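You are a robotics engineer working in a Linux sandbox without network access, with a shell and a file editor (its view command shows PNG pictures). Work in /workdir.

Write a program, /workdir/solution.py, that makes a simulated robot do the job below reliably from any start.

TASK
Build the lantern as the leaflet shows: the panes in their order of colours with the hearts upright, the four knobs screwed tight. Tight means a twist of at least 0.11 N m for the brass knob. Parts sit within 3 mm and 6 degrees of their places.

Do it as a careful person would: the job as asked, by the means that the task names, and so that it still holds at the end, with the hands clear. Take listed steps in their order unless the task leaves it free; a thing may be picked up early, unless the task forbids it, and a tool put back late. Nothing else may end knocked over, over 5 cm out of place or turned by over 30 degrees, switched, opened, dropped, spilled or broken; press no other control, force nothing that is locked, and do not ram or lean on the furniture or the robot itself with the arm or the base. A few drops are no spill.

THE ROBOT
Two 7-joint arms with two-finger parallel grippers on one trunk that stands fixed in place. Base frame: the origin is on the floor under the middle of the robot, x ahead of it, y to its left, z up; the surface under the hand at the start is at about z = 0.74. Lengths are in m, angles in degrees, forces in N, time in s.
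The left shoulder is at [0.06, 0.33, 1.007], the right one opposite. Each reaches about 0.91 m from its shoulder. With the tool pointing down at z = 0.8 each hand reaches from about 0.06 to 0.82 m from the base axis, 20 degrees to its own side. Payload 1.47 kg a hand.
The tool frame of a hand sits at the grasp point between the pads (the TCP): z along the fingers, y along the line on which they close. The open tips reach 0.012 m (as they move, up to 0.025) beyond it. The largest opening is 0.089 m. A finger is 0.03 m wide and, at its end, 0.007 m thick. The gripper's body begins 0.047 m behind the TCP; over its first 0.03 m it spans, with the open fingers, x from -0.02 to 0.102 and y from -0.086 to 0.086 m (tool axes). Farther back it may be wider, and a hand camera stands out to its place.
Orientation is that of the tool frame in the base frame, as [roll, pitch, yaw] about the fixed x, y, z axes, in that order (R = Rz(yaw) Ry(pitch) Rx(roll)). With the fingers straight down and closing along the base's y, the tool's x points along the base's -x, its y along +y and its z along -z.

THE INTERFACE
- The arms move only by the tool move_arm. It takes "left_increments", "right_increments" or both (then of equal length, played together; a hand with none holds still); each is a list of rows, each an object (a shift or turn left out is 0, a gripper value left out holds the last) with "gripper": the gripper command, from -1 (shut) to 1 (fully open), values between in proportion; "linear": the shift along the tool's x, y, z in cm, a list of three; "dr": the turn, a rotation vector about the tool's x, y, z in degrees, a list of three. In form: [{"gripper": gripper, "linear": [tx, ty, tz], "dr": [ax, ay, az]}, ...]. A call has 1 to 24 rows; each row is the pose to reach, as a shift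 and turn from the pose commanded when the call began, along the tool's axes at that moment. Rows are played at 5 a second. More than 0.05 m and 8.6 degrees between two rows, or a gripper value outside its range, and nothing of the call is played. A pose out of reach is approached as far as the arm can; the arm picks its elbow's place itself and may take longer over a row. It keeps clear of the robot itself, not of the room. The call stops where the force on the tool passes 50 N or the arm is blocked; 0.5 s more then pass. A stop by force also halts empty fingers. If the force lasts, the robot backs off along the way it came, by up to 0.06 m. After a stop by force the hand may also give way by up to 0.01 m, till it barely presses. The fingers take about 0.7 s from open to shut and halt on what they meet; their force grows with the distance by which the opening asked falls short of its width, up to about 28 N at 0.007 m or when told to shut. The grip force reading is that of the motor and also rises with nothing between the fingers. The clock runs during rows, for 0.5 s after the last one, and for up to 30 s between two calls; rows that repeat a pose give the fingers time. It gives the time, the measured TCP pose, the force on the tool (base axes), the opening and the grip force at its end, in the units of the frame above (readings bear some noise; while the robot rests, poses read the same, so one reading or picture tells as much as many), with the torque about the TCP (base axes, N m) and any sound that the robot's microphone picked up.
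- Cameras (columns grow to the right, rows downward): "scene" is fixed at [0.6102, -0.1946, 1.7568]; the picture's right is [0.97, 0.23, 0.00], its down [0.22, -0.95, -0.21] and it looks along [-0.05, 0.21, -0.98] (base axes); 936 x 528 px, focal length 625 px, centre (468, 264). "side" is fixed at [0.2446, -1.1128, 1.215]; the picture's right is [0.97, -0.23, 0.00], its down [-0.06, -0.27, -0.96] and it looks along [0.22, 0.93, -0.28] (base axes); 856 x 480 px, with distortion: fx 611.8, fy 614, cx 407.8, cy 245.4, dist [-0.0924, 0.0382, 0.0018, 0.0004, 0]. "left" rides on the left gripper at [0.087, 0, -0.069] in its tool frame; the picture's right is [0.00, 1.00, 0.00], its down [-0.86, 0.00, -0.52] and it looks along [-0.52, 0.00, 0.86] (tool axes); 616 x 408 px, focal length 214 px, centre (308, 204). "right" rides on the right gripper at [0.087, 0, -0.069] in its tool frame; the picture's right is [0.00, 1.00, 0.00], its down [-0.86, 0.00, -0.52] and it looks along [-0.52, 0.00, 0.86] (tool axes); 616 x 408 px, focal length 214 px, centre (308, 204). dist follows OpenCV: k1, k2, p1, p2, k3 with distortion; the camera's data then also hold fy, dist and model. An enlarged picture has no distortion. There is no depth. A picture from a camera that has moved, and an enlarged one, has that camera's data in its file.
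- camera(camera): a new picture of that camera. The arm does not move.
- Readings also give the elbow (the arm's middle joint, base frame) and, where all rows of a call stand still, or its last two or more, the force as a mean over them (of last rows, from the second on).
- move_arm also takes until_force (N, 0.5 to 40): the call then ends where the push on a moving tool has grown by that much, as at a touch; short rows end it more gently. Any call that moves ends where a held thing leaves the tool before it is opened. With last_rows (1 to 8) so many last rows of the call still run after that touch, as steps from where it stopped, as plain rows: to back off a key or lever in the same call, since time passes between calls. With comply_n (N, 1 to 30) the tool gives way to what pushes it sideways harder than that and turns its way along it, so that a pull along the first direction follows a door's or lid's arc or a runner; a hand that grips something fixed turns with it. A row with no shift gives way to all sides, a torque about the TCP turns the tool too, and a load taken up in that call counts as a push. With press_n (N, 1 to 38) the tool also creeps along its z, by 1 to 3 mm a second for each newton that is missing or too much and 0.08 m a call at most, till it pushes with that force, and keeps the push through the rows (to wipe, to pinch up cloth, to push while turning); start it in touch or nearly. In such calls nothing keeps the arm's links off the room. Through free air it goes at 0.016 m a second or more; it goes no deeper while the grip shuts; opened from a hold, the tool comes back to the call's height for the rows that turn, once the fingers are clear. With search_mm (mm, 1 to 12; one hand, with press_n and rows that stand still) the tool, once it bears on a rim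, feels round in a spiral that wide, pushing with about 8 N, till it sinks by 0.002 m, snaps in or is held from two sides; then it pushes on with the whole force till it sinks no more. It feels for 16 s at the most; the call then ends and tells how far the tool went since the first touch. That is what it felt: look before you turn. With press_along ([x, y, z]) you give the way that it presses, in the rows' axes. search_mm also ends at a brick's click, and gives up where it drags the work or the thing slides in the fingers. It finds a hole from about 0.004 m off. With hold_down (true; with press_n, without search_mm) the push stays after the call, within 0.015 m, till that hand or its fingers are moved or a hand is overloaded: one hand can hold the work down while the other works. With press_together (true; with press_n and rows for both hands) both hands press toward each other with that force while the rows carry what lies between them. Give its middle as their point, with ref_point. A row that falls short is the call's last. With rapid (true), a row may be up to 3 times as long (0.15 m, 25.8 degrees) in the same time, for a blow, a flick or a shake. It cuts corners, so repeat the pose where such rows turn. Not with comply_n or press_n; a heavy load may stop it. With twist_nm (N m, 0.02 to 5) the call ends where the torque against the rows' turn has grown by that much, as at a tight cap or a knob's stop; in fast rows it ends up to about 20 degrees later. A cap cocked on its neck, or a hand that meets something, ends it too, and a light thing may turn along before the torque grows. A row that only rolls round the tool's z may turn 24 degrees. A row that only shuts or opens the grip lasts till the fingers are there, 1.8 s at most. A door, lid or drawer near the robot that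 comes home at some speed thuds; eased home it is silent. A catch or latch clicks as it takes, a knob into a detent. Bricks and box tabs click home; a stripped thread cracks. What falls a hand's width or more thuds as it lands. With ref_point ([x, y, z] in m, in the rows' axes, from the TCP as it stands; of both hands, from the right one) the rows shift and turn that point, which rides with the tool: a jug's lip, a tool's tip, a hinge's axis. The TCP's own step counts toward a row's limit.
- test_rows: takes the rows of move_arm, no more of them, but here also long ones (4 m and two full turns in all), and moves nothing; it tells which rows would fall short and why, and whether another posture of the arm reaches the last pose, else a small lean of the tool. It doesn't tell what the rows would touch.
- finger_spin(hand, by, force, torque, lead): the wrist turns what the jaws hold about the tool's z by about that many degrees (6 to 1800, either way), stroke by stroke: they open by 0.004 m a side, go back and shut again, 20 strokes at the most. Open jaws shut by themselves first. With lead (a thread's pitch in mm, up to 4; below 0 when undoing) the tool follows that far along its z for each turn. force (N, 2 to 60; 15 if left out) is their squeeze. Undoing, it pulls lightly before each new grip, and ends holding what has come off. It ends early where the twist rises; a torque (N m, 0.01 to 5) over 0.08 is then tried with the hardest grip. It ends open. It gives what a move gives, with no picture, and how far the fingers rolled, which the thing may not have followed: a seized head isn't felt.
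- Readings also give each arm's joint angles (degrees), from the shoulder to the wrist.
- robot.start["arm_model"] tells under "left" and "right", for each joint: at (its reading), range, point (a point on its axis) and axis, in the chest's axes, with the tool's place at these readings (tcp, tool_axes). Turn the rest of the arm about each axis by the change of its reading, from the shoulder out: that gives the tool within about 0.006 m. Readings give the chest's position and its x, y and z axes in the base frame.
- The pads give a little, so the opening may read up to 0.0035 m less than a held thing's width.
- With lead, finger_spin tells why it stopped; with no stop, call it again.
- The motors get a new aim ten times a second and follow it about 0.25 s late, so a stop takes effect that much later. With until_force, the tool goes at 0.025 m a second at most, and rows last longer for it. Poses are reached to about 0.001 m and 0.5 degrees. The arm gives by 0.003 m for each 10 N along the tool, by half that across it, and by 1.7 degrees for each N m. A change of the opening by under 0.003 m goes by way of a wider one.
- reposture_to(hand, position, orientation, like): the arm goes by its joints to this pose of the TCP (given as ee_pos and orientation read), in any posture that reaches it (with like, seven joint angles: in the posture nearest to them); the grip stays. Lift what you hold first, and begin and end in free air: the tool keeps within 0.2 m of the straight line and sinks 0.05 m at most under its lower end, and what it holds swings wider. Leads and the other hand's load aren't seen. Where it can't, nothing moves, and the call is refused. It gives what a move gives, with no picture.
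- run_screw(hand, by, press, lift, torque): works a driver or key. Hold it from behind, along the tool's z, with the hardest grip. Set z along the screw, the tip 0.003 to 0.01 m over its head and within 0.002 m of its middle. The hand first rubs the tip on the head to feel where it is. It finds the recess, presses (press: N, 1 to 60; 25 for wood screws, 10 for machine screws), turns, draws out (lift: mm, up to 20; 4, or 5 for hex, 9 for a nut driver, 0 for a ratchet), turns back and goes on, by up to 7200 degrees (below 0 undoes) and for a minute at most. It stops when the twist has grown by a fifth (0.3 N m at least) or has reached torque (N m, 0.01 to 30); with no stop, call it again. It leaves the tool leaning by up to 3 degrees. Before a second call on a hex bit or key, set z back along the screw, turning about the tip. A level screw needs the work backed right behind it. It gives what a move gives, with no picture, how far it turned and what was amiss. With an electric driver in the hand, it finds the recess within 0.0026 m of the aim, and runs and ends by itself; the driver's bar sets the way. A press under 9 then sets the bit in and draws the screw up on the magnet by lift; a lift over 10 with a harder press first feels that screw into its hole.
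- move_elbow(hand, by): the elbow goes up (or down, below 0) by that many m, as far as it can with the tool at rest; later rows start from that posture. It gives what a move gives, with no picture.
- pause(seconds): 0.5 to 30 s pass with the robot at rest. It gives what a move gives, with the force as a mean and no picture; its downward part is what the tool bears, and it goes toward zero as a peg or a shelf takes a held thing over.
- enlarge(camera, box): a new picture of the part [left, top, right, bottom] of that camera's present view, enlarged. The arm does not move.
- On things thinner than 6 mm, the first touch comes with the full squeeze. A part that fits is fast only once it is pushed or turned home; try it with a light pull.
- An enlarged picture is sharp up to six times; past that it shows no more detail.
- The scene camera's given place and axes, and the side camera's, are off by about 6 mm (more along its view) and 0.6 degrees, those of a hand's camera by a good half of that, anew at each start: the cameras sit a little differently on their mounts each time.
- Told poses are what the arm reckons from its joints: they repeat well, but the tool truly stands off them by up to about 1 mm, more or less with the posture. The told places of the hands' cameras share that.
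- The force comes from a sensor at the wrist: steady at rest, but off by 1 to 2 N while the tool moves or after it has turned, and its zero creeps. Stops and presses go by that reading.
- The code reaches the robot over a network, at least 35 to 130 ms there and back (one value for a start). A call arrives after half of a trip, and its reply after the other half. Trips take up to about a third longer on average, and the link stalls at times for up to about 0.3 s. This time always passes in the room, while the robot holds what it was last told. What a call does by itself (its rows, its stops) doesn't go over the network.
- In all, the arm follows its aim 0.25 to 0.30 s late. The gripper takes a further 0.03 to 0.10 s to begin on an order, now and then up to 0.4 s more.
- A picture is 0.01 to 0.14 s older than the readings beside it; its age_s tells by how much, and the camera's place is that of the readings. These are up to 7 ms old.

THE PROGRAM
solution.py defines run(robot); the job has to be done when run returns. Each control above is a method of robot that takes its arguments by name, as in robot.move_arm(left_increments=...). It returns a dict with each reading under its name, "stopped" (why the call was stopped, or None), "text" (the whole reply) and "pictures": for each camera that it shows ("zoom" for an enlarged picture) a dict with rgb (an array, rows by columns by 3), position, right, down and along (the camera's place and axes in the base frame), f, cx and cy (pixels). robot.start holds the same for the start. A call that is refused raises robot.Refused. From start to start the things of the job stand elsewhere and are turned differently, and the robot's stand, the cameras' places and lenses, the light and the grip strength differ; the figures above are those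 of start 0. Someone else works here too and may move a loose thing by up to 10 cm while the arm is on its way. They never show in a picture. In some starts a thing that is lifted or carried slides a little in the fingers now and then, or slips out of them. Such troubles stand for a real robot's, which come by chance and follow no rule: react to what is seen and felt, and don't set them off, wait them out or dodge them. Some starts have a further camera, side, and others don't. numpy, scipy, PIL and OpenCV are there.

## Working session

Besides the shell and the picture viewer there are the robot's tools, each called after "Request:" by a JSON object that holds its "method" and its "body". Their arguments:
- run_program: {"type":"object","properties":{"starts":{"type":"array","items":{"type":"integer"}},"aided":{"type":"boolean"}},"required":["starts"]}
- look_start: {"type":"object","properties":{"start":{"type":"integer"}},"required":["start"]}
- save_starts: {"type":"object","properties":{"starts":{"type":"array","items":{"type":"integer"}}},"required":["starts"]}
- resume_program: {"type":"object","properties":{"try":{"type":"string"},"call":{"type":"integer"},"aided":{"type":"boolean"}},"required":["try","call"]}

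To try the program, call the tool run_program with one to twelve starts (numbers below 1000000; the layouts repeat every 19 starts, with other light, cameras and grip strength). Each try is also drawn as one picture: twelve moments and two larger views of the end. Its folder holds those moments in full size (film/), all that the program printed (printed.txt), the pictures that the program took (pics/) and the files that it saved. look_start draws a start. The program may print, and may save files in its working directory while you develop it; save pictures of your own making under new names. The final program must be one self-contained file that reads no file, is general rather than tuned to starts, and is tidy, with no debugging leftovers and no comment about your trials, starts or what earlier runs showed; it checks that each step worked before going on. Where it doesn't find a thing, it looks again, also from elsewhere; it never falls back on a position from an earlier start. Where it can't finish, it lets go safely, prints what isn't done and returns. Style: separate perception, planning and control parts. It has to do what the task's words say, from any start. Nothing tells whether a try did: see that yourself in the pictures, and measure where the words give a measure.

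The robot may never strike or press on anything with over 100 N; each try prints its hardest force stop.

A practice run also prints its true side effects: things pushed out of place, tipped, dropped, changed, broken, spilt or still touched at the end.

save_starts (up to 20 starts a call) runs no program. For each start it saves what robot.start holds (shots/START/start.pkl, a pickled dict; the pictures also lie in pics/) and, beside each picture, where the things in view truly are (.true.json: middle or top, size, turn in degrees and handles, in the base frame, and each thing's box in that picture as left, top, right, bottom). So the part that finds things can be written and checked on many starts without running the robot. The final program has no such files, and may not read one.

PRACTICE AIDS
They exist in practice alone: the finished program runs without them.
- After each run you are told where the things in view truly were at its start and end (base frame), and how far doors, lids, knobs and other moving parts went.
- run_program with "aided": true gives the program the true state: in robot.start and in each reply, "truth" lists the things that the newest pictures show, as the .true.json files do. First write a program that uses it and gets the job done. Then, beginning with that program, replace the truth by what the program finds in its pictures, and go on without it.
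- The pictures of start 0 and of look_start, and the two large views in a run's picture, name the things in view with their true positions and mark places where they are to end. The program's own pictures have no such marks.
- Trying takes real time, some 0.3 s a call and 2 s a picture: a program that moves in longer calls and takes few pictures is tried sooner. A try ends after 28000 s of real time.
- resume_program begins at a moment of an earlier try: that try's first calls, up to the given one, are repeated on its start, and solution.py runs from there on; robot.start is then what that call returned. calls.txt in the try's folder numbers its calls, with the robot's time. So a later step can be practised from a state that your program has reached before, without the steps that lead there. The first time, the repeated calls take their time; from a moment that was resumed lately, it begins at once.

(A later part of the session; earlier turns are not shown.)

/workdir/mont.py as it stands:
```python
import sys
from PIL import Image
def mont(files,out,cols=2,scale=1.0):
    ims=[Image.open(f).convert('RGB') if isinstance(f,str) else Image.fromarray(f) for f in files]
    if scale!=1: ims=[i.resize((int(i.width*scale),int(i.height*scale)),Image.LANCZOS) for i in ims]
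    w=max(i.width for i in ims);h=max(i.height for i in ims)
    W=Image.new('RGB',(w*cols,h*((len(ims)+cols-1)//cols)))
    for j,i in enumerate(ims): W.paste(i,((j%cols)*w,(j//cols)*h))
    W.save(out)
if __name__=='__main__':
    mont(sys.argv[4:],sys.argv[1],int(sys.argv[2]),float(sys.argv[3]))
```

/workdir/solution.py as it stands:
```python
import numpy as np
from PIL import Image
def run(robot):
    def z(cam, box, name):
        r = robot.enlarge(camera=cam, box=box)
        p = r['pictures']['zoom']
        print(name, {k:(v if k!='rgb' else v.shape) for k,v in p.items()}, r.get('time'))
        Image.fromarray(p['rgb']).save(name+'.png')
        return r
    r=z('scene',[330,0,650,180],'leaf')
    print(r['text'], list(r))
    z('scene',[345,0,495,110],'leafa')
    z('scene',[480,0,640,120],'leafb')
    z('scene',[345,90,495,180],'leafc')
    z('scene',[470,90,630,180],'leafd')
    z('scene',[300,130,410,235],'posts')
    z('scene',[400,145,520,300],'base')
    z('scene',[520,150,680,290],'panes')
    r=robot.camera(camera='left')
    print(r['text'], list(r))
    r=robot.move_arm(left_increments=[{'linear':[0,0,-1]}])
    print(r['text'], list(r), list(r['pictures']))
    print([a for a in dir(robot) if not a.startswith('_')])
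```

View /workdir/v/a.png

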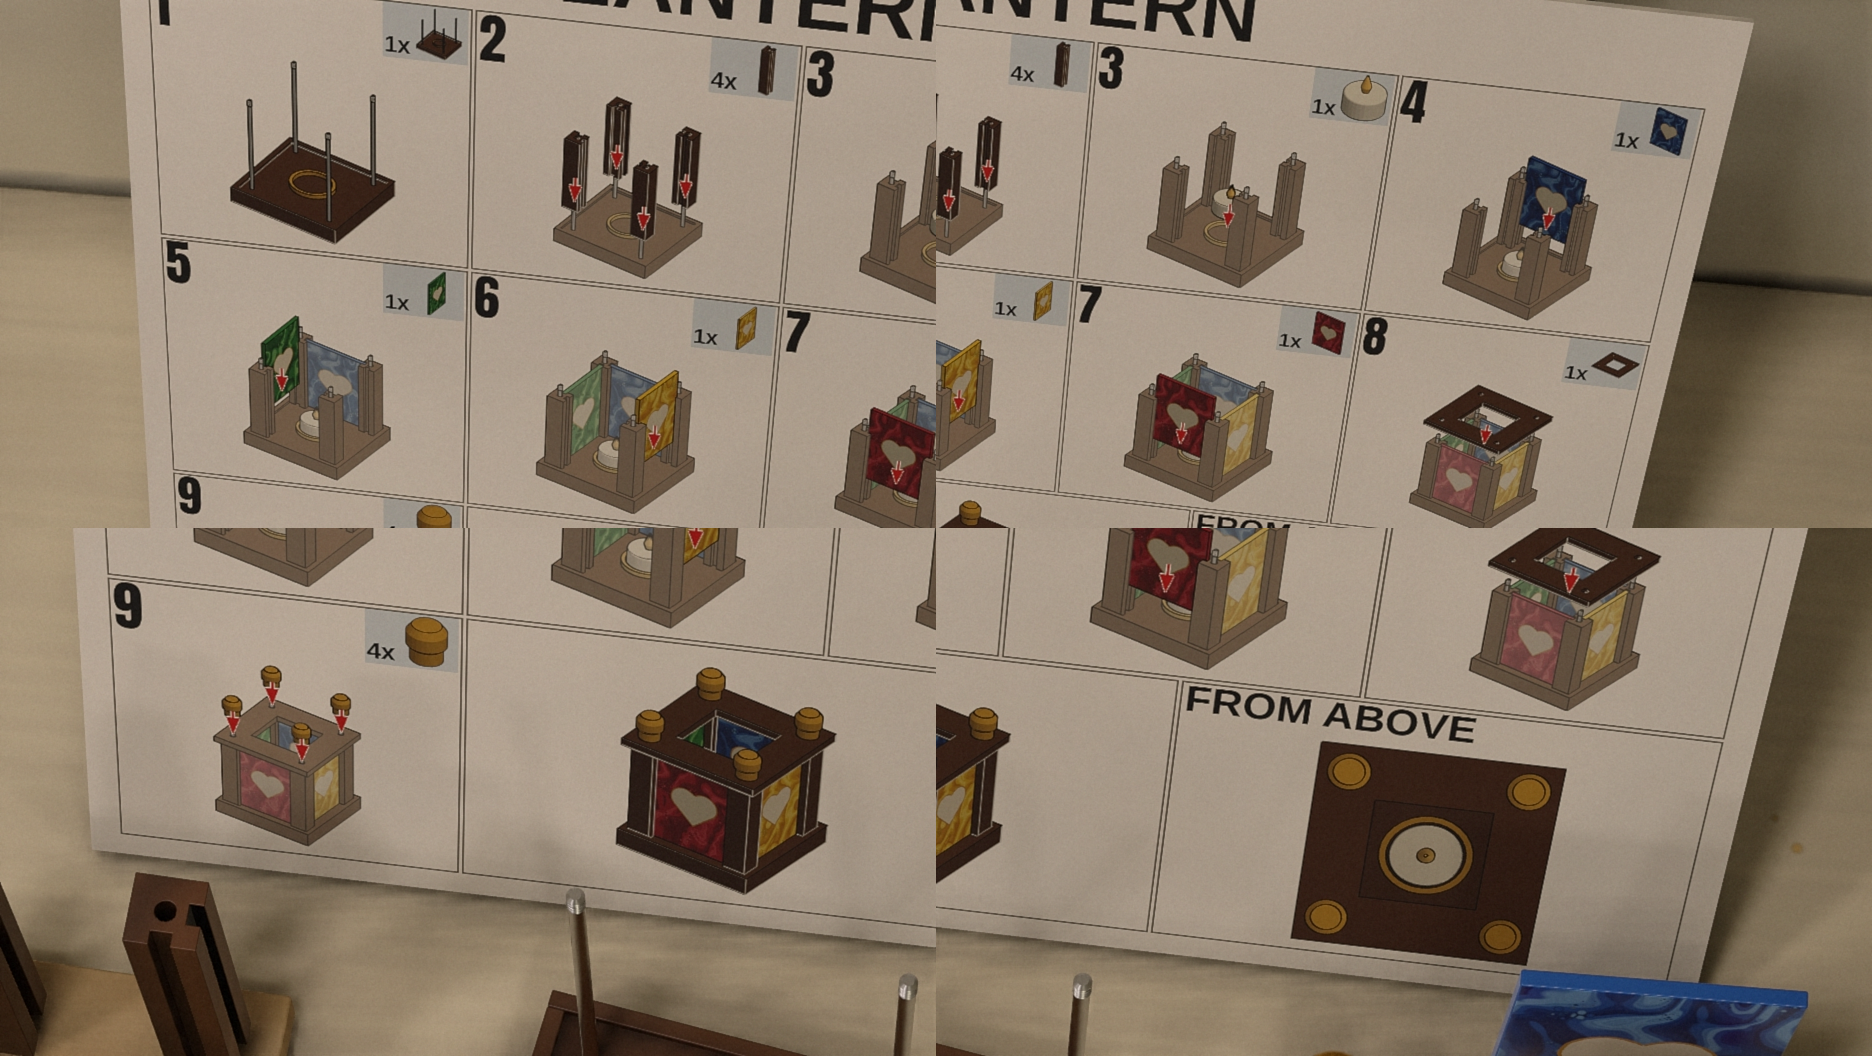

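View /workdir/v/b.png

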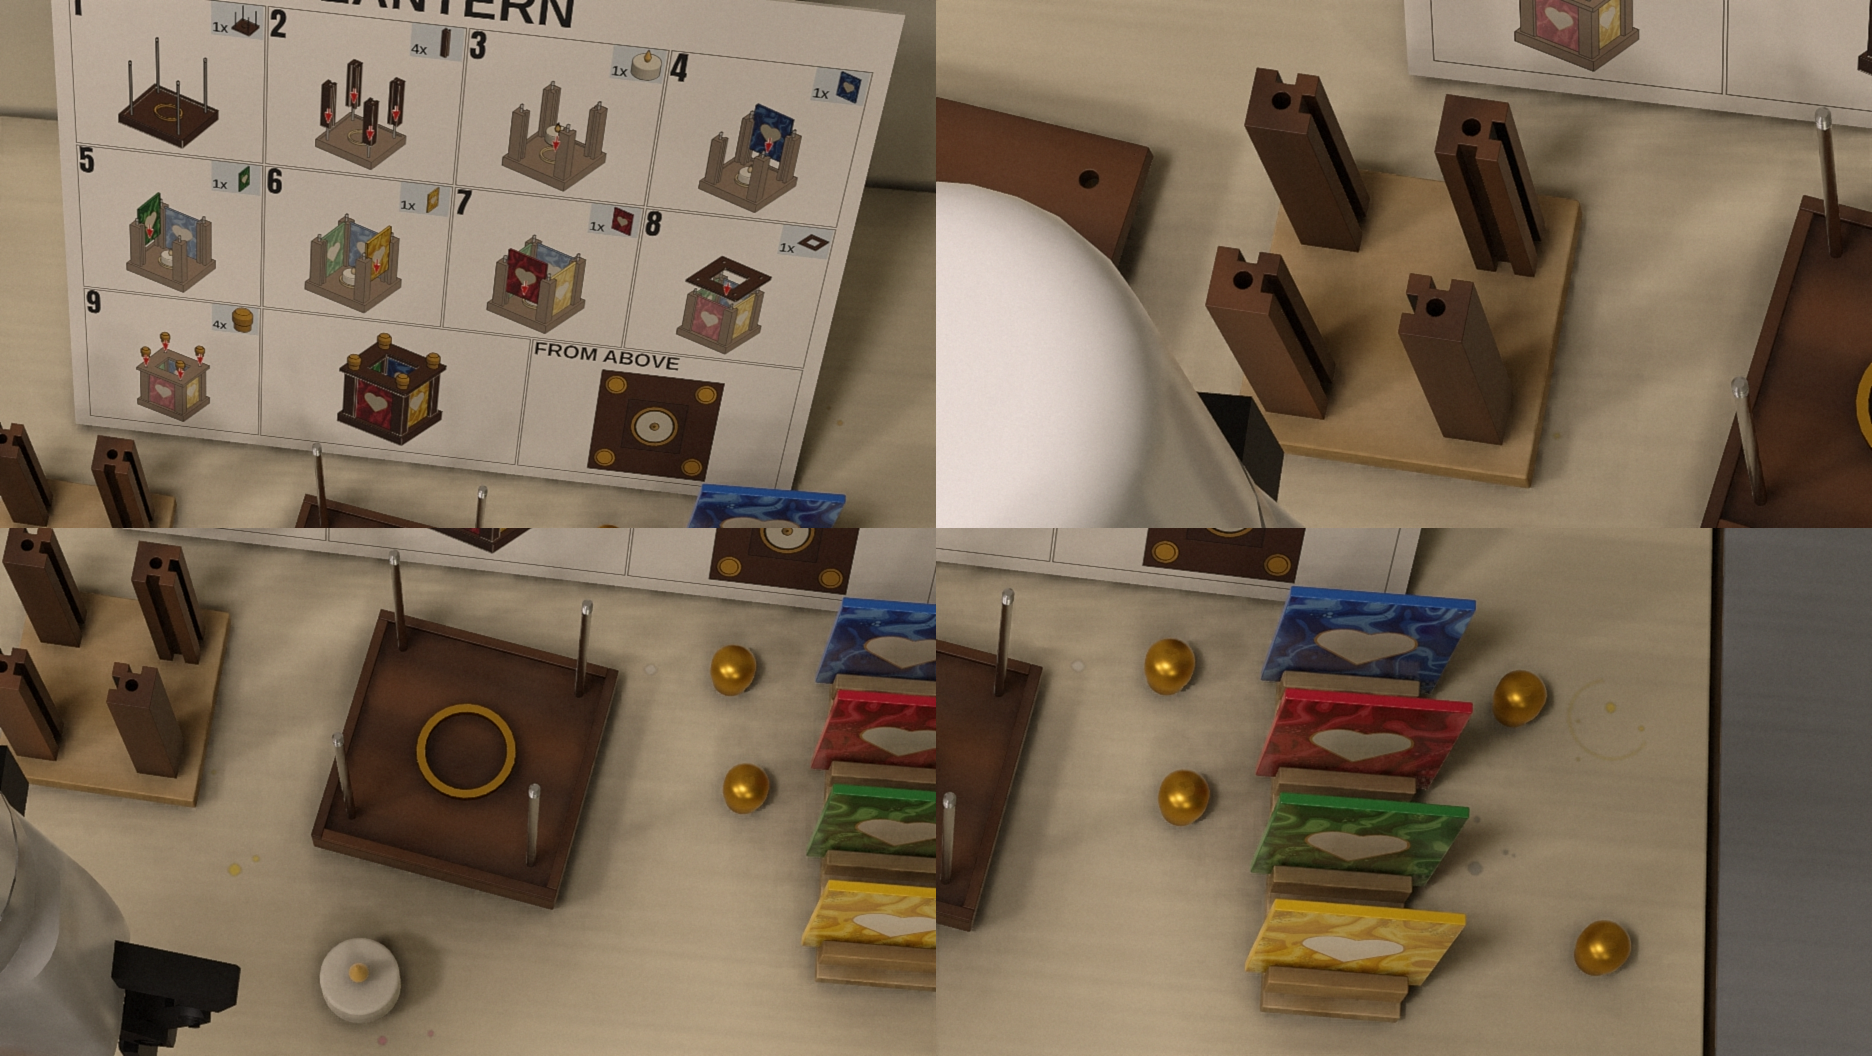

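View /workdir/v/scenes6.png

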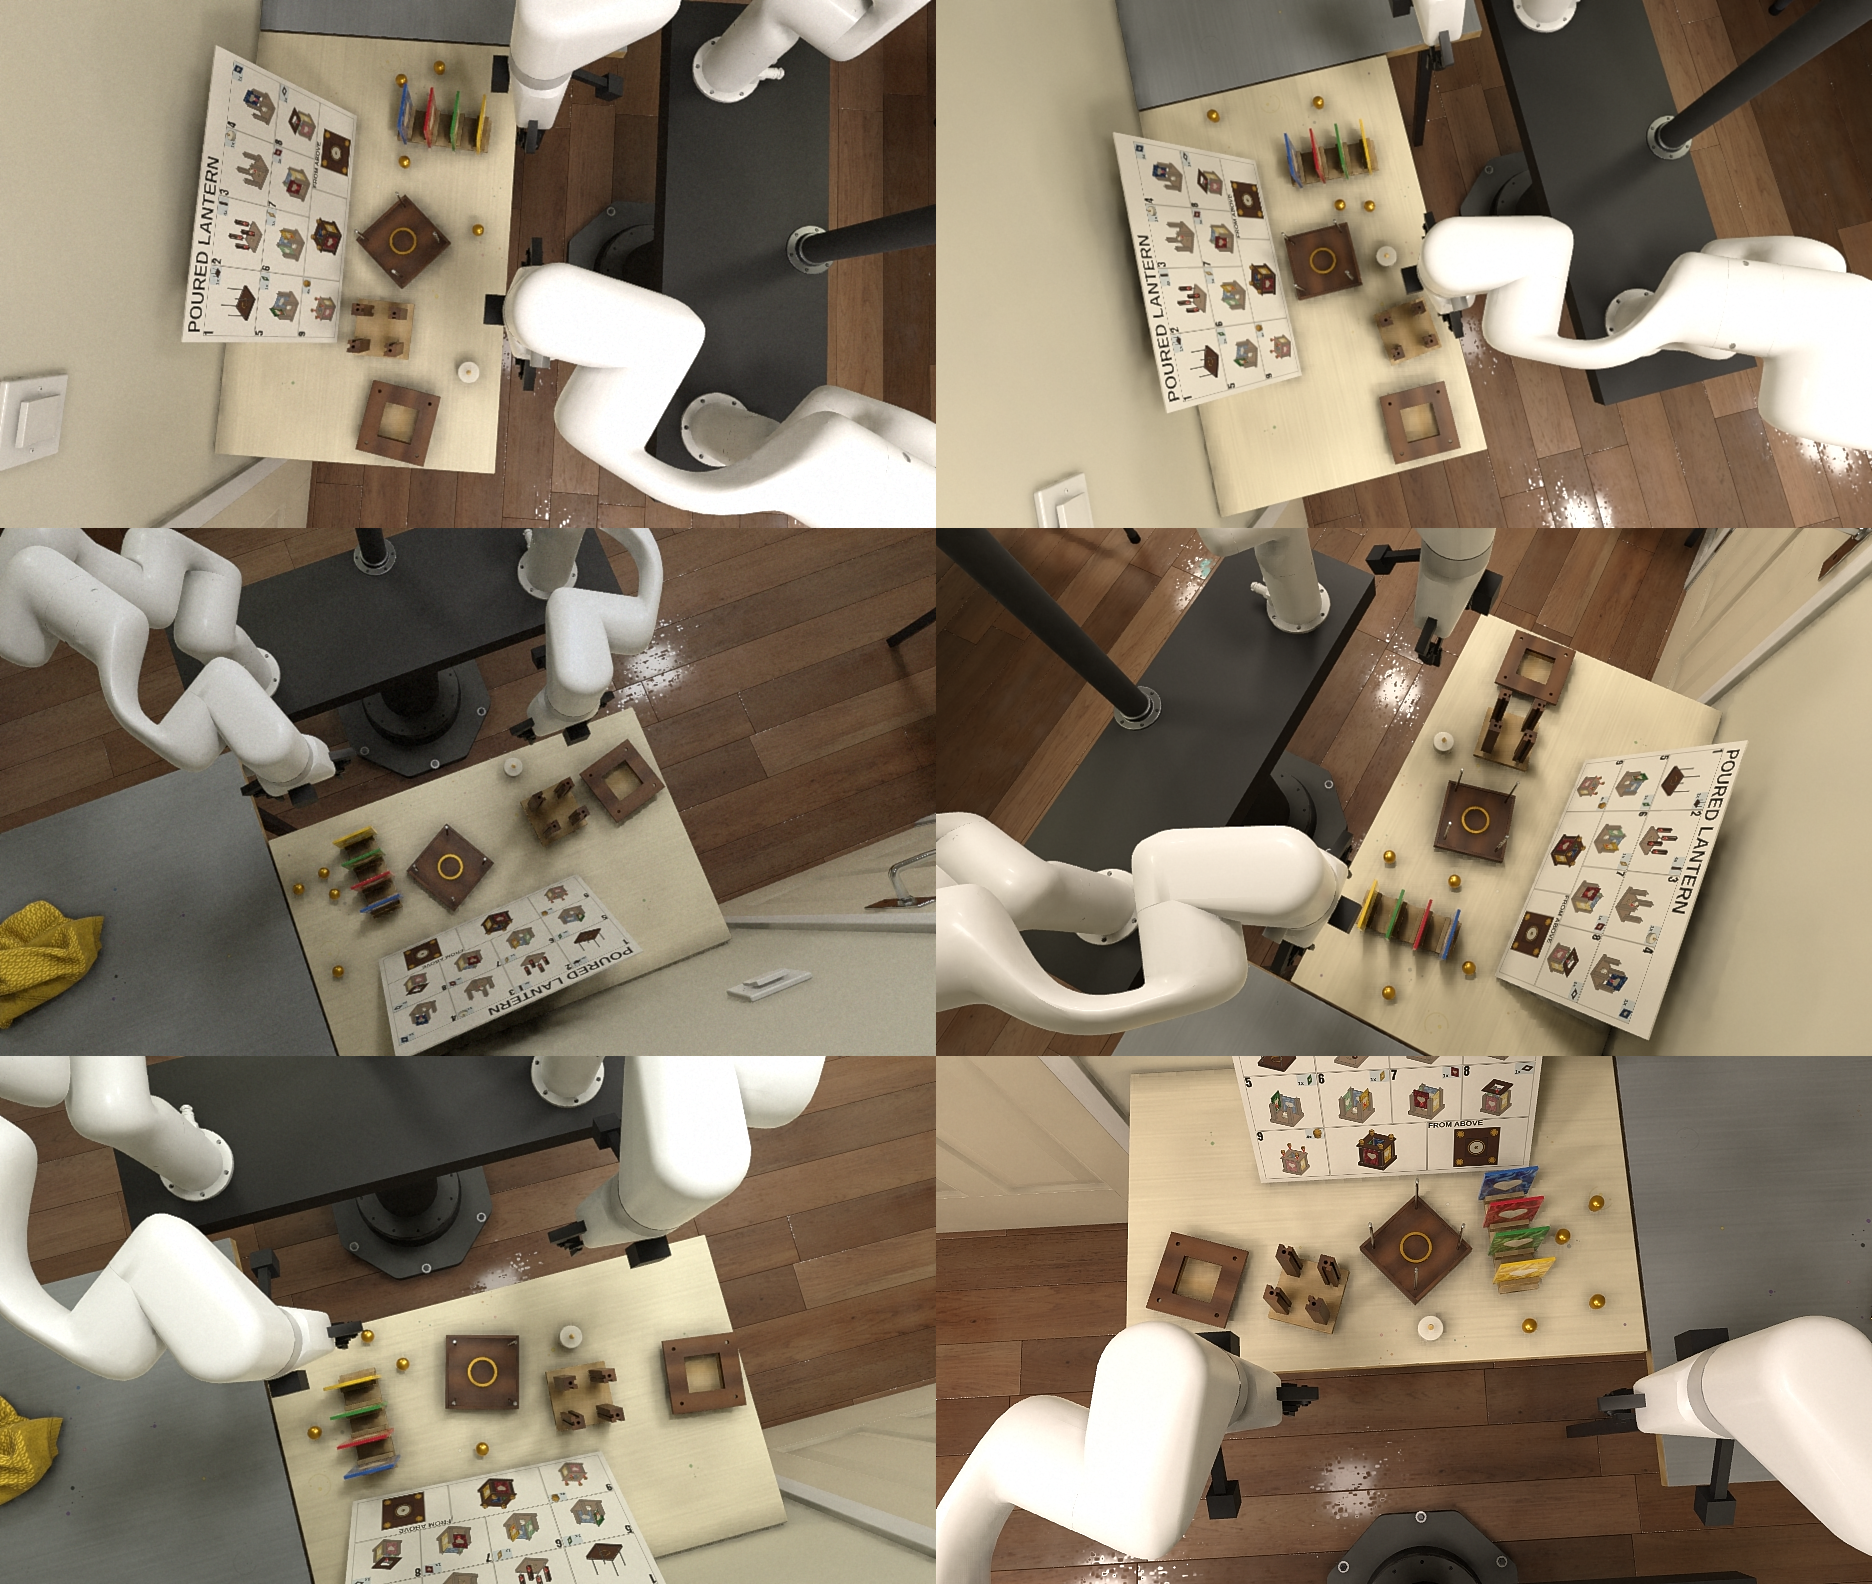

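View /workdir/v/scenes12.png

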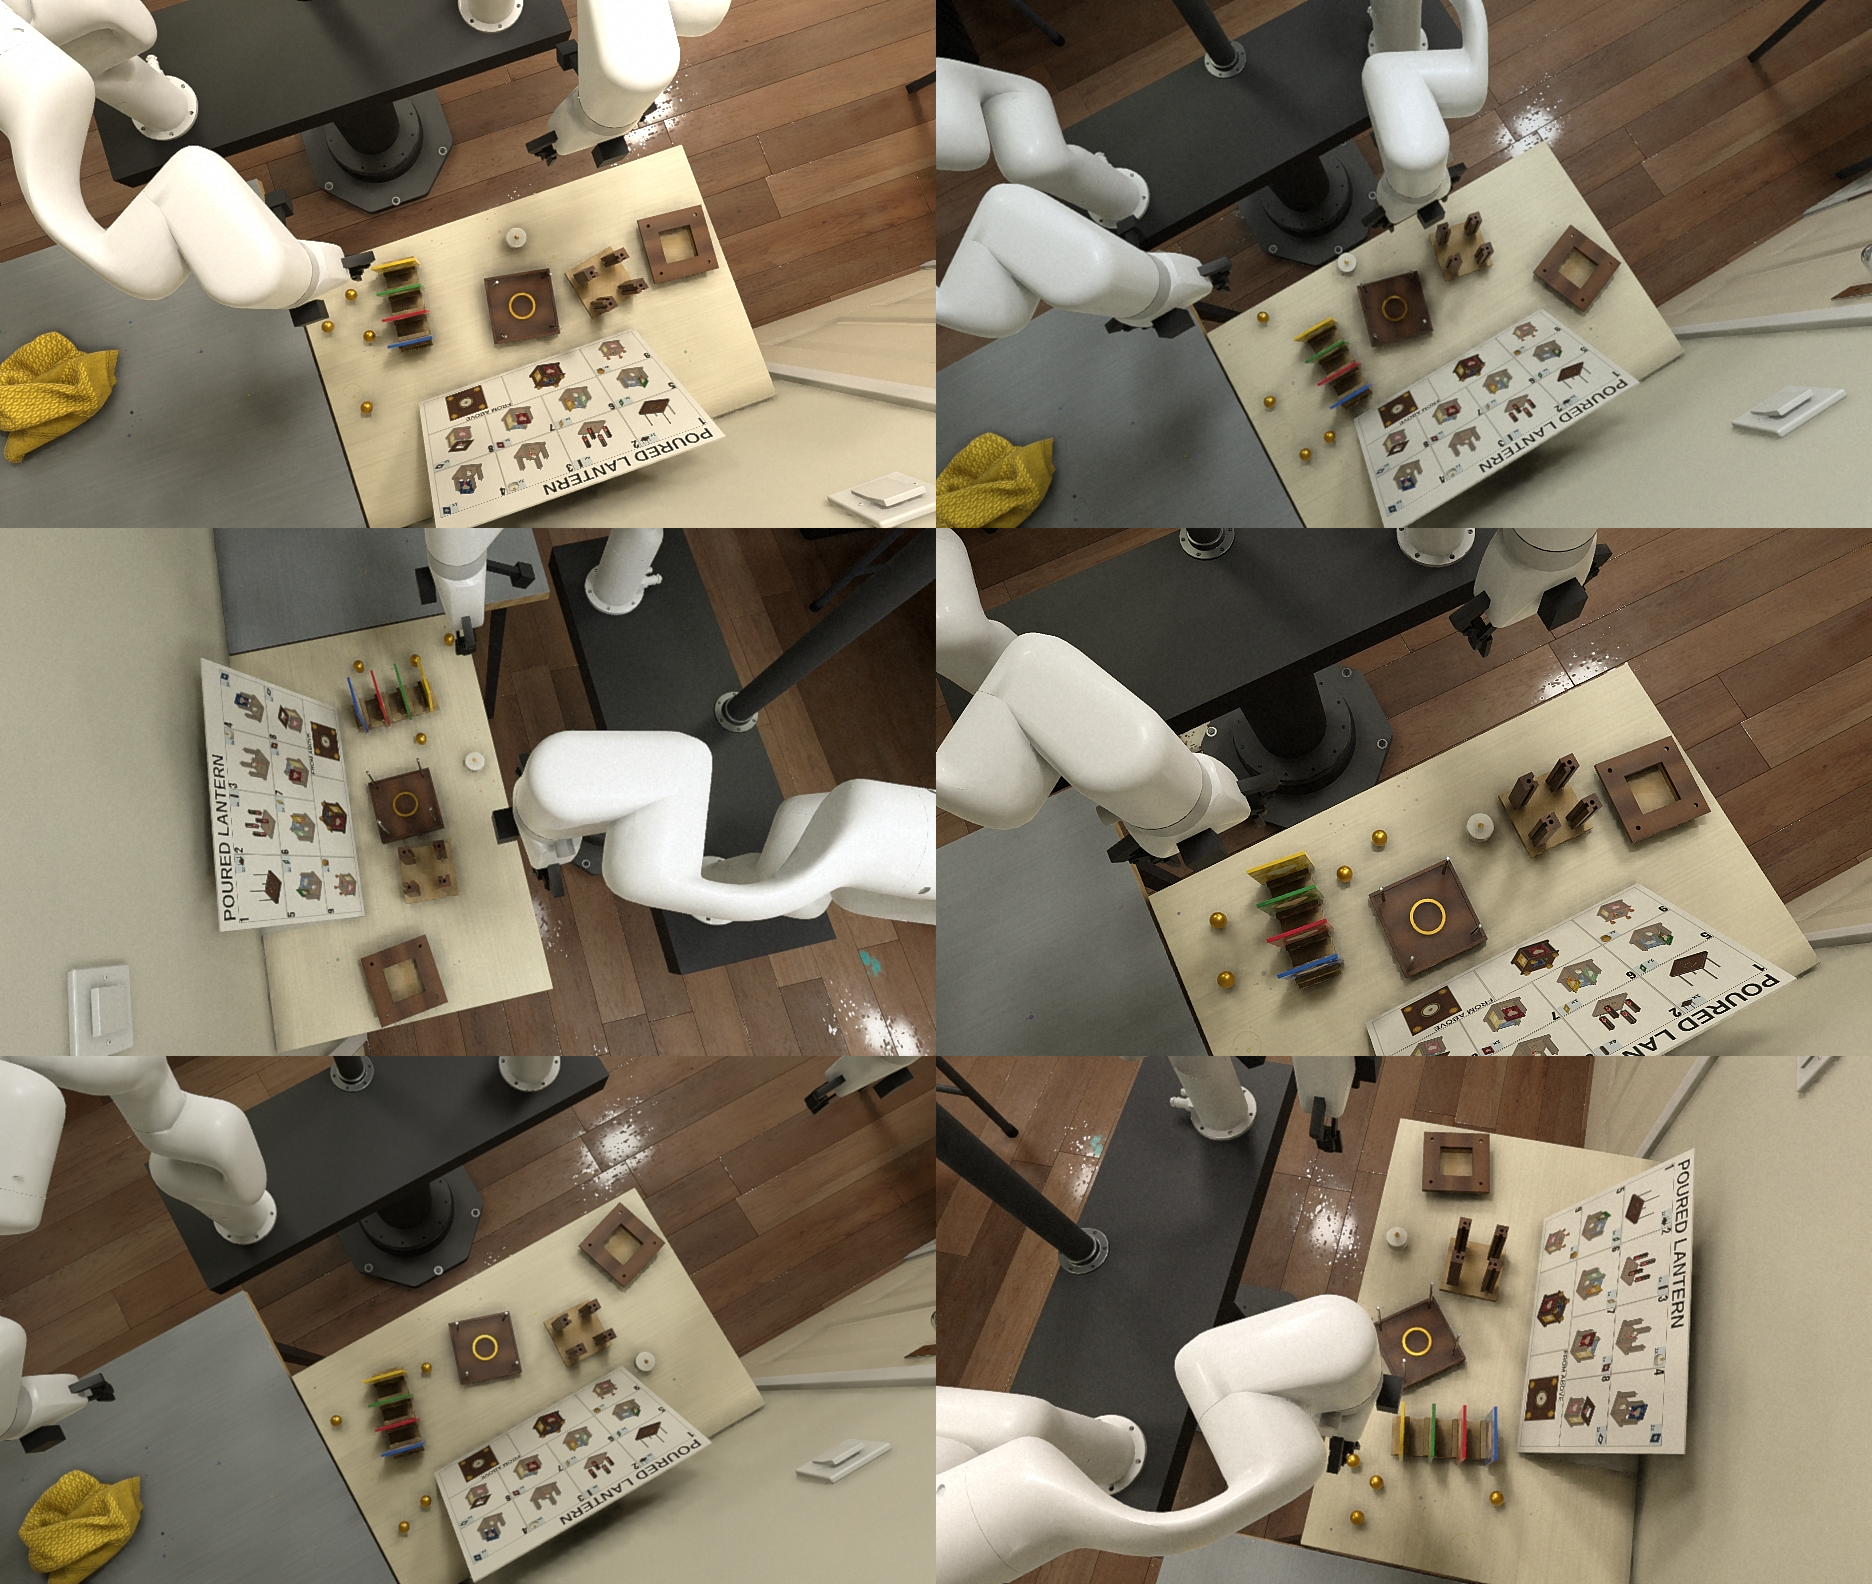

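```bash
cd /workdir; mkdir -p dev; cat > dev/lib0.py <<'E'
import math, pickle, time, json
import numpy as np
import cv2
from scipy.spatial.transform import Rotation as Rot
SHOULDER={'left':np.array([0.06,0.33,1.007]),'right':np.array([0.06,-0.33,1.007])}
DOWN=np.diag([1.,-1.,-1.])
def rz(d): return Rot.from_euler('z',d,degrees=True).as_matrix()
def rv(v): return Rot.from_rotvec(np.asarray(v,float),degrees=True).as_matrix()
def wrap(a,p=360.): return (a+p/2)%p-p/2
def toolR(yaw,lean=(0,0)): return rv([lean[0],lean[1],0])@rz(yaw)@DOWN
def split(R):
    z=-R[:,2]; ax=np.cross([0,0,1.],z); s=np.linalg.norm(ax)
    lean=ax/s*math.degrees(math.atan2(s,z[2])) if s>1e-9 else np.zeros(3)
    M=rv(-lean)@R
    return math.degrees(math.atan2(M[1,0],M[0,0])),lean[:2]
class Bot:
    def __init__(s,robot):
        s.robot=robot; s.r=dict(robot.start); s.log=[]; s.n=0; s.truth=robot.start.get('truth')
        s.cams={k:v for k,v in robot.start['pictures'].items()}
        if 'left_ee_pos' not in s.r: s.call('pause',seconds=0.5)
    def call(s,name,**k):
        r=getattr(s.robot,name)(**k); s.n+=1
        if 'left_ee_pos' in r: s.r=r
        if r.get('truth'): s.truth=r['truth']
        extra={a:b for a,b in r.items() if not a.startswith(('left','right','chest')) and a not in('text','pictures','time','truth','taken') and b is not None}
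        if extra: print('  call',s.n,name,extra)
        return r
    def p(s,h): return np.array(s.r[h+'_ee_pos'])
    def R(s,h): return Rot.from_euler('xyz',s.r[h+'_orientation'],degrees=True).as_matrix()
    def az(s,h,p): d=np.asarray(p)[:2]-SHOULDER[h][:2]; return math.degrees(math.atan2(d[1],d[0]))
    def yaw(s,h):
        y,_=split(s.R(h)); g=s.az(h,s.p(h))+s.r[h+'_joint angles'][6]*(1 if h=='left' else -1)
        return g+wrap(y-g)
    def st(s,h,tag=''):
        r=s.r; print(tag,s.n,'t',r['time'],h,r[h+'_ee_pos'],'yaw %.1f'%s.yaw(h),np.round(split(s.R(h))[1],1),'F',r[h+'_wrist_force'],'T',r[h+'_wrist_torque'],'w',r[h+'_grip_width'],r[h+'_finger_force'],np.round(r[h+'_joint angles']).astype(int))
    def move(s,h,p=None,yaw=None,lean=(0,0),grip=None,step=0.035,hold=0,**k):
        p0=s.p(h); y0=s.yaw(h); l0=split(s.R(h))[1]
        p=p0 if p is None else np.array(p,float)
        if yaw is None: yaw=y0
        else: a=s.az(h,p); yaw=a+wrap(yaw-a)
        lean=np.array(lean,float)
        n=max(1,math.ceil(np.linalg.norm(p-p0)/step),math.ceil((abs(yaw-y0)+np.linalg.norm(lean-l0))/7.8))
        P=[(p0+(p-p0)*t,toolR(y0+(yaw-y0)*t,l0+(lean-l0)*t)) for t in np.arange(1,n+1)/n]
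        P+=[P[-1]]*hold
        for i in range(0,len(P),24):
            pc,Rc=s.p(h),s.R(h); rows=[]
            for q,R in P[i:i+24]:
                row={'linear':(100*Rc.T@(q-pc)).tolist(),'dr':Rot.from_matrix(Rc.T@R).as_rotvec(degrees=True).tolist()}
                if grip is not None: row['gripper']=float(np.clip(grip/0.089*2-1,-1,1))
                rows.append(row)
            r=s.call('move_arm',**{h+'_increments':rows},**k)
            if r['stopped']: break
        return r
    def grip(s,h,w): return s.call('move_arm',**{h+'_increments':[{'gripper':float(np.clip(w/0.089*2-1,-1,1))}]})
    def pic(s,cam,name,box=None):
        r=s.call('camera',camera=cam) if box is None else s.call('enlarge',camera=cam,box=[int(b) for b in box])
        P=dict(r['pictures'][cam if box is None else 'zoom']); P['cam']=cam; P['name']=name; P['box']=box
        P['read']={k:v for k,v in s.r.items() if k not in('pictures','text','truth','arm_model')}; P['truth']=r.get('truth')
        cv2.imwrite(name+'.png',P['rgb'][...,::-1]); pickle.dump({k:v for k,v in P.items() if k!='rgb'},open(name+'.pkl','wb'))
        return P
    def zoom(s,cam,name,at,radius):
        if cam in('left','right'):
            R=s.R(cam); c=s.p(cam)+R@[0.087,0,-0.069]; A=np.array([[0,1,0],[-.856,0,-.517],[-.517,0,.856]])@R.T; f,cx,cy,W,H=214,308,204,616,408
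        else:
            P=s.cams[cam]; c=P['position']; A=np.array([P['right'],P['down'],P['along']]); f,cx,cy=P['f'],P['cx'],P['cy']; H,W=P['rgb'].shape[:2]
        q=A@(np.array(at)-c); u,v=cx+f*q[0]/q[2],cy+f*q[1]/q[2]; r=f*radius/q[2]
        return s.pic(cam,name,[max(0,u-r*W/H),max(0,v-r),min(W,u+r*W/H),min(H,v+r)])
    def things(s,name): return [t for t in s.truth if t['name']==name]
E
cat > dev/e1.py <<'E'
def run(robot):
    t0=time.time()
    b=Bot(robot)
    print(type(b.truth), str(b.truth)[:300])
    base=np.array([0.608,0.011,0.8])
    b.zoom('side','g_open',b.p('right')+[0,0,0.07],0.12)
    b.zoom('side','s_base',base,0.08)
    b.zoom('side','s_knob',[0.666,-0.279,0.753],0.06)
    b.zoom('side','s_tea',[0.477,0.088,0.76],0.06)
    for n,p in dict(base=base,posts=[0.621,0.169,0.82],roof=[0.684,0.335,0.764],panes=[0.562,-0.197,0.82]).items():
        b.zoom('scene','c_'+n,p,0.09)
    b.move('right',[0.45,-0.4,1.0],yaw=77+15); b.st('right')
    b.zoom('side','g_a',b.p('right')+[0,0,0.07],0.11)
    b.move('right',[0.45,-0.4,1.0],yaw=74); b.st('right')
    b.zoom('side','g_b',b.p('right')+[0,0,0.07],0.11)
    b.grip('right',0.04); b.st('right')
    b.zoom('side','g_c',b.p('right')+[0,0,0.07],0.11)
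    b.grip('right',0.0); b.st('right')
    b.zoom('side','g_d',b.p('right')+[0,0,0.07],0.11)
    b.move('right',yaw=164); b.st('right')
    b.zoom('side','g_e',b.p('right')+[0,0,0.07],0.11)
    b.pic('right','r_shut')
    b.grip('right',0.089)
    print(time.time()-t0)
    for i,y in enumerate([-180,-120,-60,0,60,120]):
        b.move('left',[0.6,0.02,0.92],yaw=y); b.st('left')
        b.pic('left',f'l_base{i}')
        b.zoom('left',f'lz_base{i}',base,0.1)
    for i,y in enumerate([120,30,-60,-150]):
        b.move('left',[0.621,0.169,0.90],yaw=y); b.st('left')
        b.zoom('left',f'lz_post{i}',[0.621,0.169,0.83],0.07)
    for i,y in enumerate([-150,-60,30,120]):
        b.move('left',[0.684,0.335,0.88],yaw=y); b.st('left')
        b.zoom('left',f'lz_roof{i}',[0.684,0.335,0.764],0.09)
    b.move('left',[0.477,0.088,0.9],yaw=110)
    b.move('left',[0.477,0.088,0.8],yaw=110)
    b.zoom('left','lz_tea',[0.477,0.088,0.755],0.03)
    b.move('left',[0.477,0.088,0.76],yaw=110)
    b.zoom('left','lz_tea2',[0.477,0.088,0.755],0.03)
    b.move('left',[0.477,0.088,0.95])
    b.move('left',[0.4,0.4,1.0],yaw=90)
    for i,y in enumerate([170,102,40]):
        b.move('right',[0.562,-0.197,0.90],yaw=y); b.st('right')
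        b.zoom('right',f'rz_pane{i}',[0.562,-0.197,0.82],0.1)
    b.move('right',[0.666,-0.279,0.90],yaw=-120)
    b.move('right',[0.666,-0.279,0.80],yaw=-120,grip=0.05)
    b.zoom('right','rz_knob',[0.666,-0.279,0.753],0.025)
    b.move('right',[0.666,-0.279,0.77],yaw=-120)
    b.zoom('right','rz_knob2',[0.666,-0.279,0.753],0.025)
    b.move('right',[0.666,-0.279,0.95],yaw=-120)
    print(time.time()-t0)
E
cat dev/lib0.py dev/e1.py > solution.py
```

```text
(no output)
```

Request:
{"method": "run_program", "body": {"starts": [0], "aided": true}}

```text
start 0: the program ran to its end; ended at 79 s after 73 calls; force stops 0; side effects: none; picture: runs/003_start0/film.png
truly, at the start (base frame, m): lantern base middle [0.608, 0.011, 0.806], turned -8.0 degrees; grooved post middle [0.592, 0.199, 0.802], turned -91.0 degrees; grooved post middle [0.591, 0.139, 0.802], turned -1.0 degrees; grooved post middle [0.652, 0.198, 0.802], turned -91.0 degrees; grooved post middle [0.651, 0.138, 0.802], turned 179.0 degrees; red pane middle [0.584, -0.193, 0.799], turned -78.0 degrees; yellow pane middle [0.496, -0.212, 0.799], turned -78.0 degrees; blue pane middle [0.628, -0.183, 0.799], turned -78.0 degrees; green pane middle [0.54, -0.202, 0.799], turned -78.0 degrees; battery tea light middle [0.477, 0.088, 0.759], turned -135.0 degrees; roof frame middle [0.684, 0.335, 0.764], turned -91.0 degrees; brass knob middle [0.499, -0.086, 0.753], turned -174.0 degrees; brass knob middle [0.698, -0.232, 0.753], turned 38.0 degrees; brass knob middle [0.666, -0.279, 0.753], turned 137.0 degrees; brass knob middle [0.68, -0.151, 0.753], turned -11.0 degrees; post stand middle [0.621, 0.169, 0.757], turned -91.0 degrees
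truly, at the end (base frame, m): lantern base middle [0.608, 0.011, 0.806], turned -8.0 degrees; grooved post middle [0.592, 0.199, 0.802], turned -91.0 degrees; grooved post middle [0.591, 0.139, 0.802], turned -1.0 degrees; grooved post middle [0.652, 0.198, 0.802], turned -91.0 degrees; grooved post middle [0.651, 0.138, 0.802], turned 179.0 degrees; red pane middle [0.584, -0.193, 0.799], turned -78.0 degrees; yellow pane middle [0.496, -0.212, 0.799], turned -78.0 degrees; blue pane middle [0.628, -0.183, 0.799], turned -78.0 degrees; green pane middle [0.54, -0.202, 0.799], turned -78.0 degrees; battery tea light middle [0.477, 0.088, 0.759], turned -135.0 degrees; roof frame middle [0.684, 0.335, 0.764], turned -91.0 degrees; brass knob middle [0.499, -0.086, 0.753], turned -174.0 degrees; brass knob middle [0.698, -0.232, 0.753], turned 38.0 degrees; brass knob middle [0.666, -0.279, 0.753], turned 137.0 degrees; brass knob middle [0.68, -0.151, 0.753], turned -11.0 degrees; pane rack middle [0.562, -0.198, 0.754], turned -78.0 degrees
1696, 0.8999] yaw 30.1 [0.2 0.1] F [-1.8, 2.7, -3.0] T [-0.3, -0.34, -0.01] w 0.0889 0.2 [ 54  34 -48  93  28  65  29]
  call 42 enlarge {'2.23 times; it has an f, cx and cy of its own': ''}
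 43 t 36.8 left [0.621, 0.1685, 0.9002] yaw -59.9 [0. 0.] F [-1.9, 2.0, -2.8] T [-0.22, -0.33, 0.0] w 0.0889 0.1 [ 43  29 -33  94  17  62 -55]
  call 44 enlarge {'2.24 times; it has an f, cx and cy of its own': ''}
 45 t 40.0 left [0.6213, 0.1695, 0.9] yaw -150.0 [-0.1 -0.1] F [-0.9, 0.7, -1.2] T [-0.08, -0.15, -0.01] w 0.0889 0.0 [  30   26  -17   95    8   60 -140]
  call 46 enlarge {'2.23 times; it has an f, cx and cy of its own': ''}
 47 t 42.0 left [0.6837, 0.334, 0.8802] yaw -150.0 [-0.1  0. ] F [-0.4, 0.2, -1.0] T [-0.03, -0.1, 0.0] w 0.0889 0.0 [  14   36  -19   83   13   63 -158]
  call 48 enlarge {'2.16 times; it has an f, cx and cy of its own': ''}
 49 t 45.2 left [0.6842, 0.3357, 0.8799] yaw -59.7 [ 0.  -0.2] F [-1.6, 2.2, -2.5] T [-0.25, -0.3, -0.01] w 0.0889 0.1 [ 26  40 -36  83  24  65 -74]
  call 50 enlarge {'2.15 times; it has an f, cx and cy of its own': ''}
 51 t 48.4 left [0.6843, 0.3352, 0.8795] yaw 29.8 [0.2 0.1] F [-1.8, 2.7, -3.1] T [-0.29, -0.33, -0.01] w 0.0889 0.0 [ 35  46 -52  81  37  70   9]
  call 52 enlarge {'2.15 times; it has an f, cx and cy of its own': ''}
 53 t 51.6 left [0.6835, 0.3349, 0.8798] yaw 119.9 [0. 0.] F [-1.2, 1.4, -1.6] T [-0.16, -0.21, 0.0] w 0.0889 0.0 [ 41  54 -65  81  49  76  94]
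  call 54 enlarge {'2.15 times; it has an f, cx and cy of its own': ''}
  call 57 enlarge {'4.53 times; it has an f, cx and cy of its own': ''}
  call 59 enlarge {'3.46 times; it has an f, cx and cy of its own': ''}
 62 t 63.9 right [0.5629, -0.1976, 0.8993] yaw 169.5 [-0.1  0.3] F [0.2, 0.3, -0.2] T [-0.05, 0.0, -0.01] w 0.0889 0.0 [ 135  -32 -111  110  -33   63 -132]
  call 63 enlarge {'1.63 times; it has an f, cx and cy of its own': ''}
 64 t 66.5 right [0.5612, -0.1967, 0.9] yaw 102.4 [-0.1 -0.1] F [-0.1, 0.1, -0.4] T [-0.01, -0.11, -0.04] w 0.0889 0.1 [ 142  -23 -122  111  -23   58  -71]
  call 65 enlarge {'1.65 times; it has an f, cx and cy of its own': ''}
 66 t 69.2 right [0.5621, -0.1975, 0.9] yaw 39.9 [0. 0.] F [-0.1, -0.2, -0.3] T [0.02, -0.13, -0.06] w 0.0889 0.1 [ 152  -19 -134  111  -16   57  -14]
  call 67 enlarge {'1.65 times; it has an f, cx and cy of its own': ''}
  call 70 enlarge {'5.50 times; it has an f, cx and cy of its own': ''}
  call 72 enlarge {'4.53 times; it has an f, cx and cy of its own': ''}
99.44170928001404
```

```bash
cd /workdir; ls runs; cat runs/003*/printed.txt | cut -c1-220
```

```text
002_start1
003_start0
<class 'list'> [{'name': 'lantern base', 'centre': [0.608, 0.011, 0.806], 'size': [0.122, 0.122, 0.133], 'yaw': -8.0, 'tilt': 0, 'foot_top_z': [0.74, 0.873]}, {'name': 'grooved post', 'centre': [0.592, 0.199, 0.802], 'si
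  call 1 enlarge {'2.85 times; it has an f, cx and cy of its own': ''}
  call 2 enlarge {'6.06 times; it has an f, cx and cy of its own': ''}
  call 3 enlarge {'6.41 times; it has an f, cx and cy of its own': ''}
  call 4 enlarge {'8.42 times; it has an f, cx and cy of its own': ''}
  call 5 enlarge {'4.59 times; it has an f, cx and cy of its own': ''}
  call 6 enlarge {'4.63 times; it has an f, cx and cy of its own': ''}
  call 7 enlarge {'5.06 times; it has an f, cx and cy of its own': ''}
  call 8 enlarge {'4.29 times; it has an f, cx and cy of its own': ''}
 9 t 4.6 right [0.4499, -0.4007, 0.9998] yaw 91.8 [-0.1  0.1] F [-0.1, -0.3, -0.3] T [0.04, -0.11, -0.04] w 0.0889 0.1 [ 50 -26 -52 126 -22  72 -83]
  call 10 enlarge {'2.65 times; it has an f, cx and cy of its own': ''}
 11 t 6.0 right [0.4503, -0.3987, 1.0003] yaw 74.2 [-0.1 -0.1] F [0.0, -0.1, -0.2] T [0.01, -0.11, -0.05] w 0.0889 0.1 [ 46 -24 -48 127 -19  71 -68]
  call 12 enlarge {'2.65 times; it has an f, cx and cy of its own': ''}
 13 t 7.5 right [0.4495, -0.3992, 1.0002] yaw 74.2 [-0.1 -0.1] F [-0.1, -0.2, -0.4] T [0.03, -0.12, -0.05] w 0.04 0.0 [ 47 -25 -49 127 -20  72 -67]
  call 14 enlarge {'2.65 times; it has an f, cx and cy of its own': ''}
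 15 t 8.9 right [0.4495, -0.3992, 1.0002] yaw 74.2 [-0.1 -0.1] F [-0.2, -0.1, -0.6] T [0.02, -0.13, -0.05] w 0.0 22.7 [ 47 -25 -49 127 -20  72 -67]
  call 16 enlarge {'2.65 times; it has an f, cx and cy of its own': ''}
 17 t 12.1 right [0.4497, -0.3998, 1.0005] yaw 164.2 [ 0.3 -0.3] F [0.0, 0.1, -0.2] T [-0.01, -0.02, -0.01] w 0.0 22.6 [  66  -39  -61  125  -34   79 -145]
  call 18 enlarge {'2.64 times; it has an f, cx and cy of its own': ''}
25.533856868743896
 21 t 15.7 left [0.6009, 0.0198, 0.9199] yaw -180.0 [0.1 0.1] F [0.7, -0.1, -0.1] T [0.0, 0.1, -0.01] w 0.0889 0.1 [  37   33  -10   80    6   68 -153]
  call 23 enlarge {'2.01 times; it has an f, cx and cy of its own': ''}
 24 t 18.3 left [0.5991, 0.0204, 0.92] yaw -119.9 [-0.1 -0. ] F [-0.8, 1.2, -1.7] T [-0.15, -0.15, 0.0] w 0.0889 0.0 [ 44  33 -20  81  12  68 -97]
  call 26 enlarge {'1.96 times; it has an f, cx and cy of its own': ''}
 27 t 20.8 left [0.6, 0.0196, 0.9195] yaw -60.1 [-0.1 -0. ] F [-1.7, 2.4, -2.8] T [-0.29, -0.31, -0.01] w 0.0889 0.1 [ 52  36 -30  80  18  69 -41]
  call 29 enlarge {'1.91 times; it has an f, cx and cy of its own': ''}
 30 t 23.4 left [0.6003, 0.0201, 0.9205] yaw -0.0 [0.2 0.1] F [-1.6, 2.9, -3.1] T [-0.33, -0.31, 0.0] w 0.0889 0.0 [ 58  39 -41  79  26  72  16]
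  call 32 enlarge {'1.93 times; it has an f, cx and cy of its own': ''}
 33 t 25.9 left [0.6, 0.0202, 0.9207] yaw 60.4 [-0.  -0.1] F [-1.4, 2.4, -2.4] T [-0.28, -0.26, -0.01] w 0.0889 0.1 [ 64  43 -51  79  33  74  72]
  call 35 enlarge {'2.00 times; it has an f, cx and cy of its own': ''}
 36 t 28.4 left [0.6, 0.0195, 0.9191] yaw 119.6 [-0.  -0.1] F [-1.1, 1.2, -1.6] T [-0.13, -0.2, -0.01] w 0.0889 0.1 [ 69  48 -60  78  41  77 128]
  call 38 enlarge {'2.02 times; it has an f, cx and cy of its own': ''}
 39 t 30.4 left [0.6203, 0.169, 0.9003] yaw 119.8 [0. 0.] F [-0.7, 1.5, -1.5] T [-0.18, -0.15, 0.0] w 0.0889 0.0 [ 64  44 -65  92  41  71 111]
  call 40 enlarge {'2.24 times; it has an f, cx and cy of its own': ''}
 41 t 33.6 left [0.6215, 0.1696, 0.8999] yaw 30.1 [0.2 0.1] F [-1.8, 2.7, -3.0] T [-0.3, -0.34, -0.01] w 0.0889 0.2 [ 54  34 -48  93  28  65  29]
  call 42 enlarge {'2.23 times; it has an f, cx and cy of its own': ''}
 43 t 36.8 left [0.621, 0.1685, 0.9002] yaw -59.9 [0. 0.] F [-1.9, 2.0, -2.8] T [-0.22, -0.33, 0.0] w 0.0889 0.1 [ 43  29 -33  94  17  62 -55]
  call 44 enlarge {'2.24 times; it has an f, cx and cy of its own': ''}
 45 t 40.0 left [0.6213, 0.1695, 0.9] yaw -150.0 [-0.1 -0.1] F [-0.9, 0.7, -1.2] T [-0.08, -0.15, -0.01] w 0.0889 0.0 [  30   26  -17   95    8   60 -140]
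  call 46 enlarge {'2.23 times; it has an f, cx and cy of its own': ''}
 47 t 42.0 left [0.6837, 0.334, 0.8802] yaw -150.0 [-0.1  0. ] F [-0.4, 0.2, -1.0] T [-0.03, -0.1, 0.0] w 0.0889 0.0 [  14   36  -19   83   13   63 -158]
  call 48 enlarge {'2.16 times; it has an f, cx and cy of its own': ''}
 49 t 45.2 left [0.6842, 0.3357, 0.8799] yaw -59.7 [ 0.  -0.2] F [-1.6, 2.2, -2.5] T [-0.25, -0.3, -0.01] w 0.0889 0.1 [ 26  40 -36  83  24  65 -74]
  call 50 enlarge {'2.15 times; it has an f, cx and cy of its own': ''}
 51 t 48.4 left [0.6843, 0.3352, 0.8795] yaw 29.8 [0.2 0.1] F [-1.8, 2.7, -3.1] T [-0.29, -0.33, -0.01] w 0.0889 0.0 [ 35  46 -52  81  37  70   9]
  call 52 enlarge {'2.15 times; it has an f, cx and cy of its own': ''}
 53 t 51.6 left [0.6835, 0.3349, 0.8798] yaw 119.9 [0. 0.] F [-1.2, 1.4, -1.6] T [-0.16, -0.21, 0.0] w 0.0889 0.0 [ 41  54 -65  81  49  76  94]
  call 54 enlarge {'2.15 times; it has an f, cx and cy of its own': ''}
  call 57 enlarge {'4.53 times; it has an f, cx and cy of its own': ''}
  call 59 enlarge {'3.46 times; it has an f, cx and cy of its own': ''}
 62 t 63.9 right [0.5629, -0.1976, 0.8993] yaw 169.5 [-0.1  0.3] F [0.2, 0.3, -0.2] T [-0.05, 0.0, -0.01] w 0.0889 0.0 [ 135  -32 -111  110  -33   63 -132]
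  call 63 enlarge {'1.63 times; it has an f, cx and cy of its own': ''}
 64 t 66.5 right [0.5612, -0.1967, 0.9] yaw 102.4 [-0.1 -0.1] F [-0.1, 0.1, -0.4] T [-0.01, -0.11, -0.04] w 0.0889 0.1 [ 142  -23 -122  111  -23   58  -71]
  call 65 enlarge {'1.65 times; it has an f, cx and cy of its own': ''}
 66 t 69.2 right [0.5621, -0.1975, 0.9] yaw 39.9 [0. 0.] F [-0.1, -0.2, -0.3] T [0.02, -0.13, -0.06] w 0.0889 0.1 [ 152  -19 -134  111  -16   57  -14]
  call 67 enlarge {'1.65 times; it has an f, cx and cy of its own': ''}
  call 70 enlarge {'5.50 times; it has an f, cx and cy of its own': ''}
  call 72 enlarge {'4.53 times; it has an f, cx and cy of its own': ''}
99.44170928001404
```

```bash
cd /workdir/runs/003_start0; python3 ../../mont.py ../../v/a.png 2 1 g_b.png g_d.png g_e.png g_open.png s_base.png s_knob.png; python3 ../../mont.py ../../v/b.png 3 1 lz_base0.png lz_base2.png l_base3.png lz_post0.png lz_post3.png lz_roof0.png lz_tea.png lz_tea2.png rz_pane0.png rz_pane1.png rz_knob.png r_shut.png
```

```text
(no output)
```

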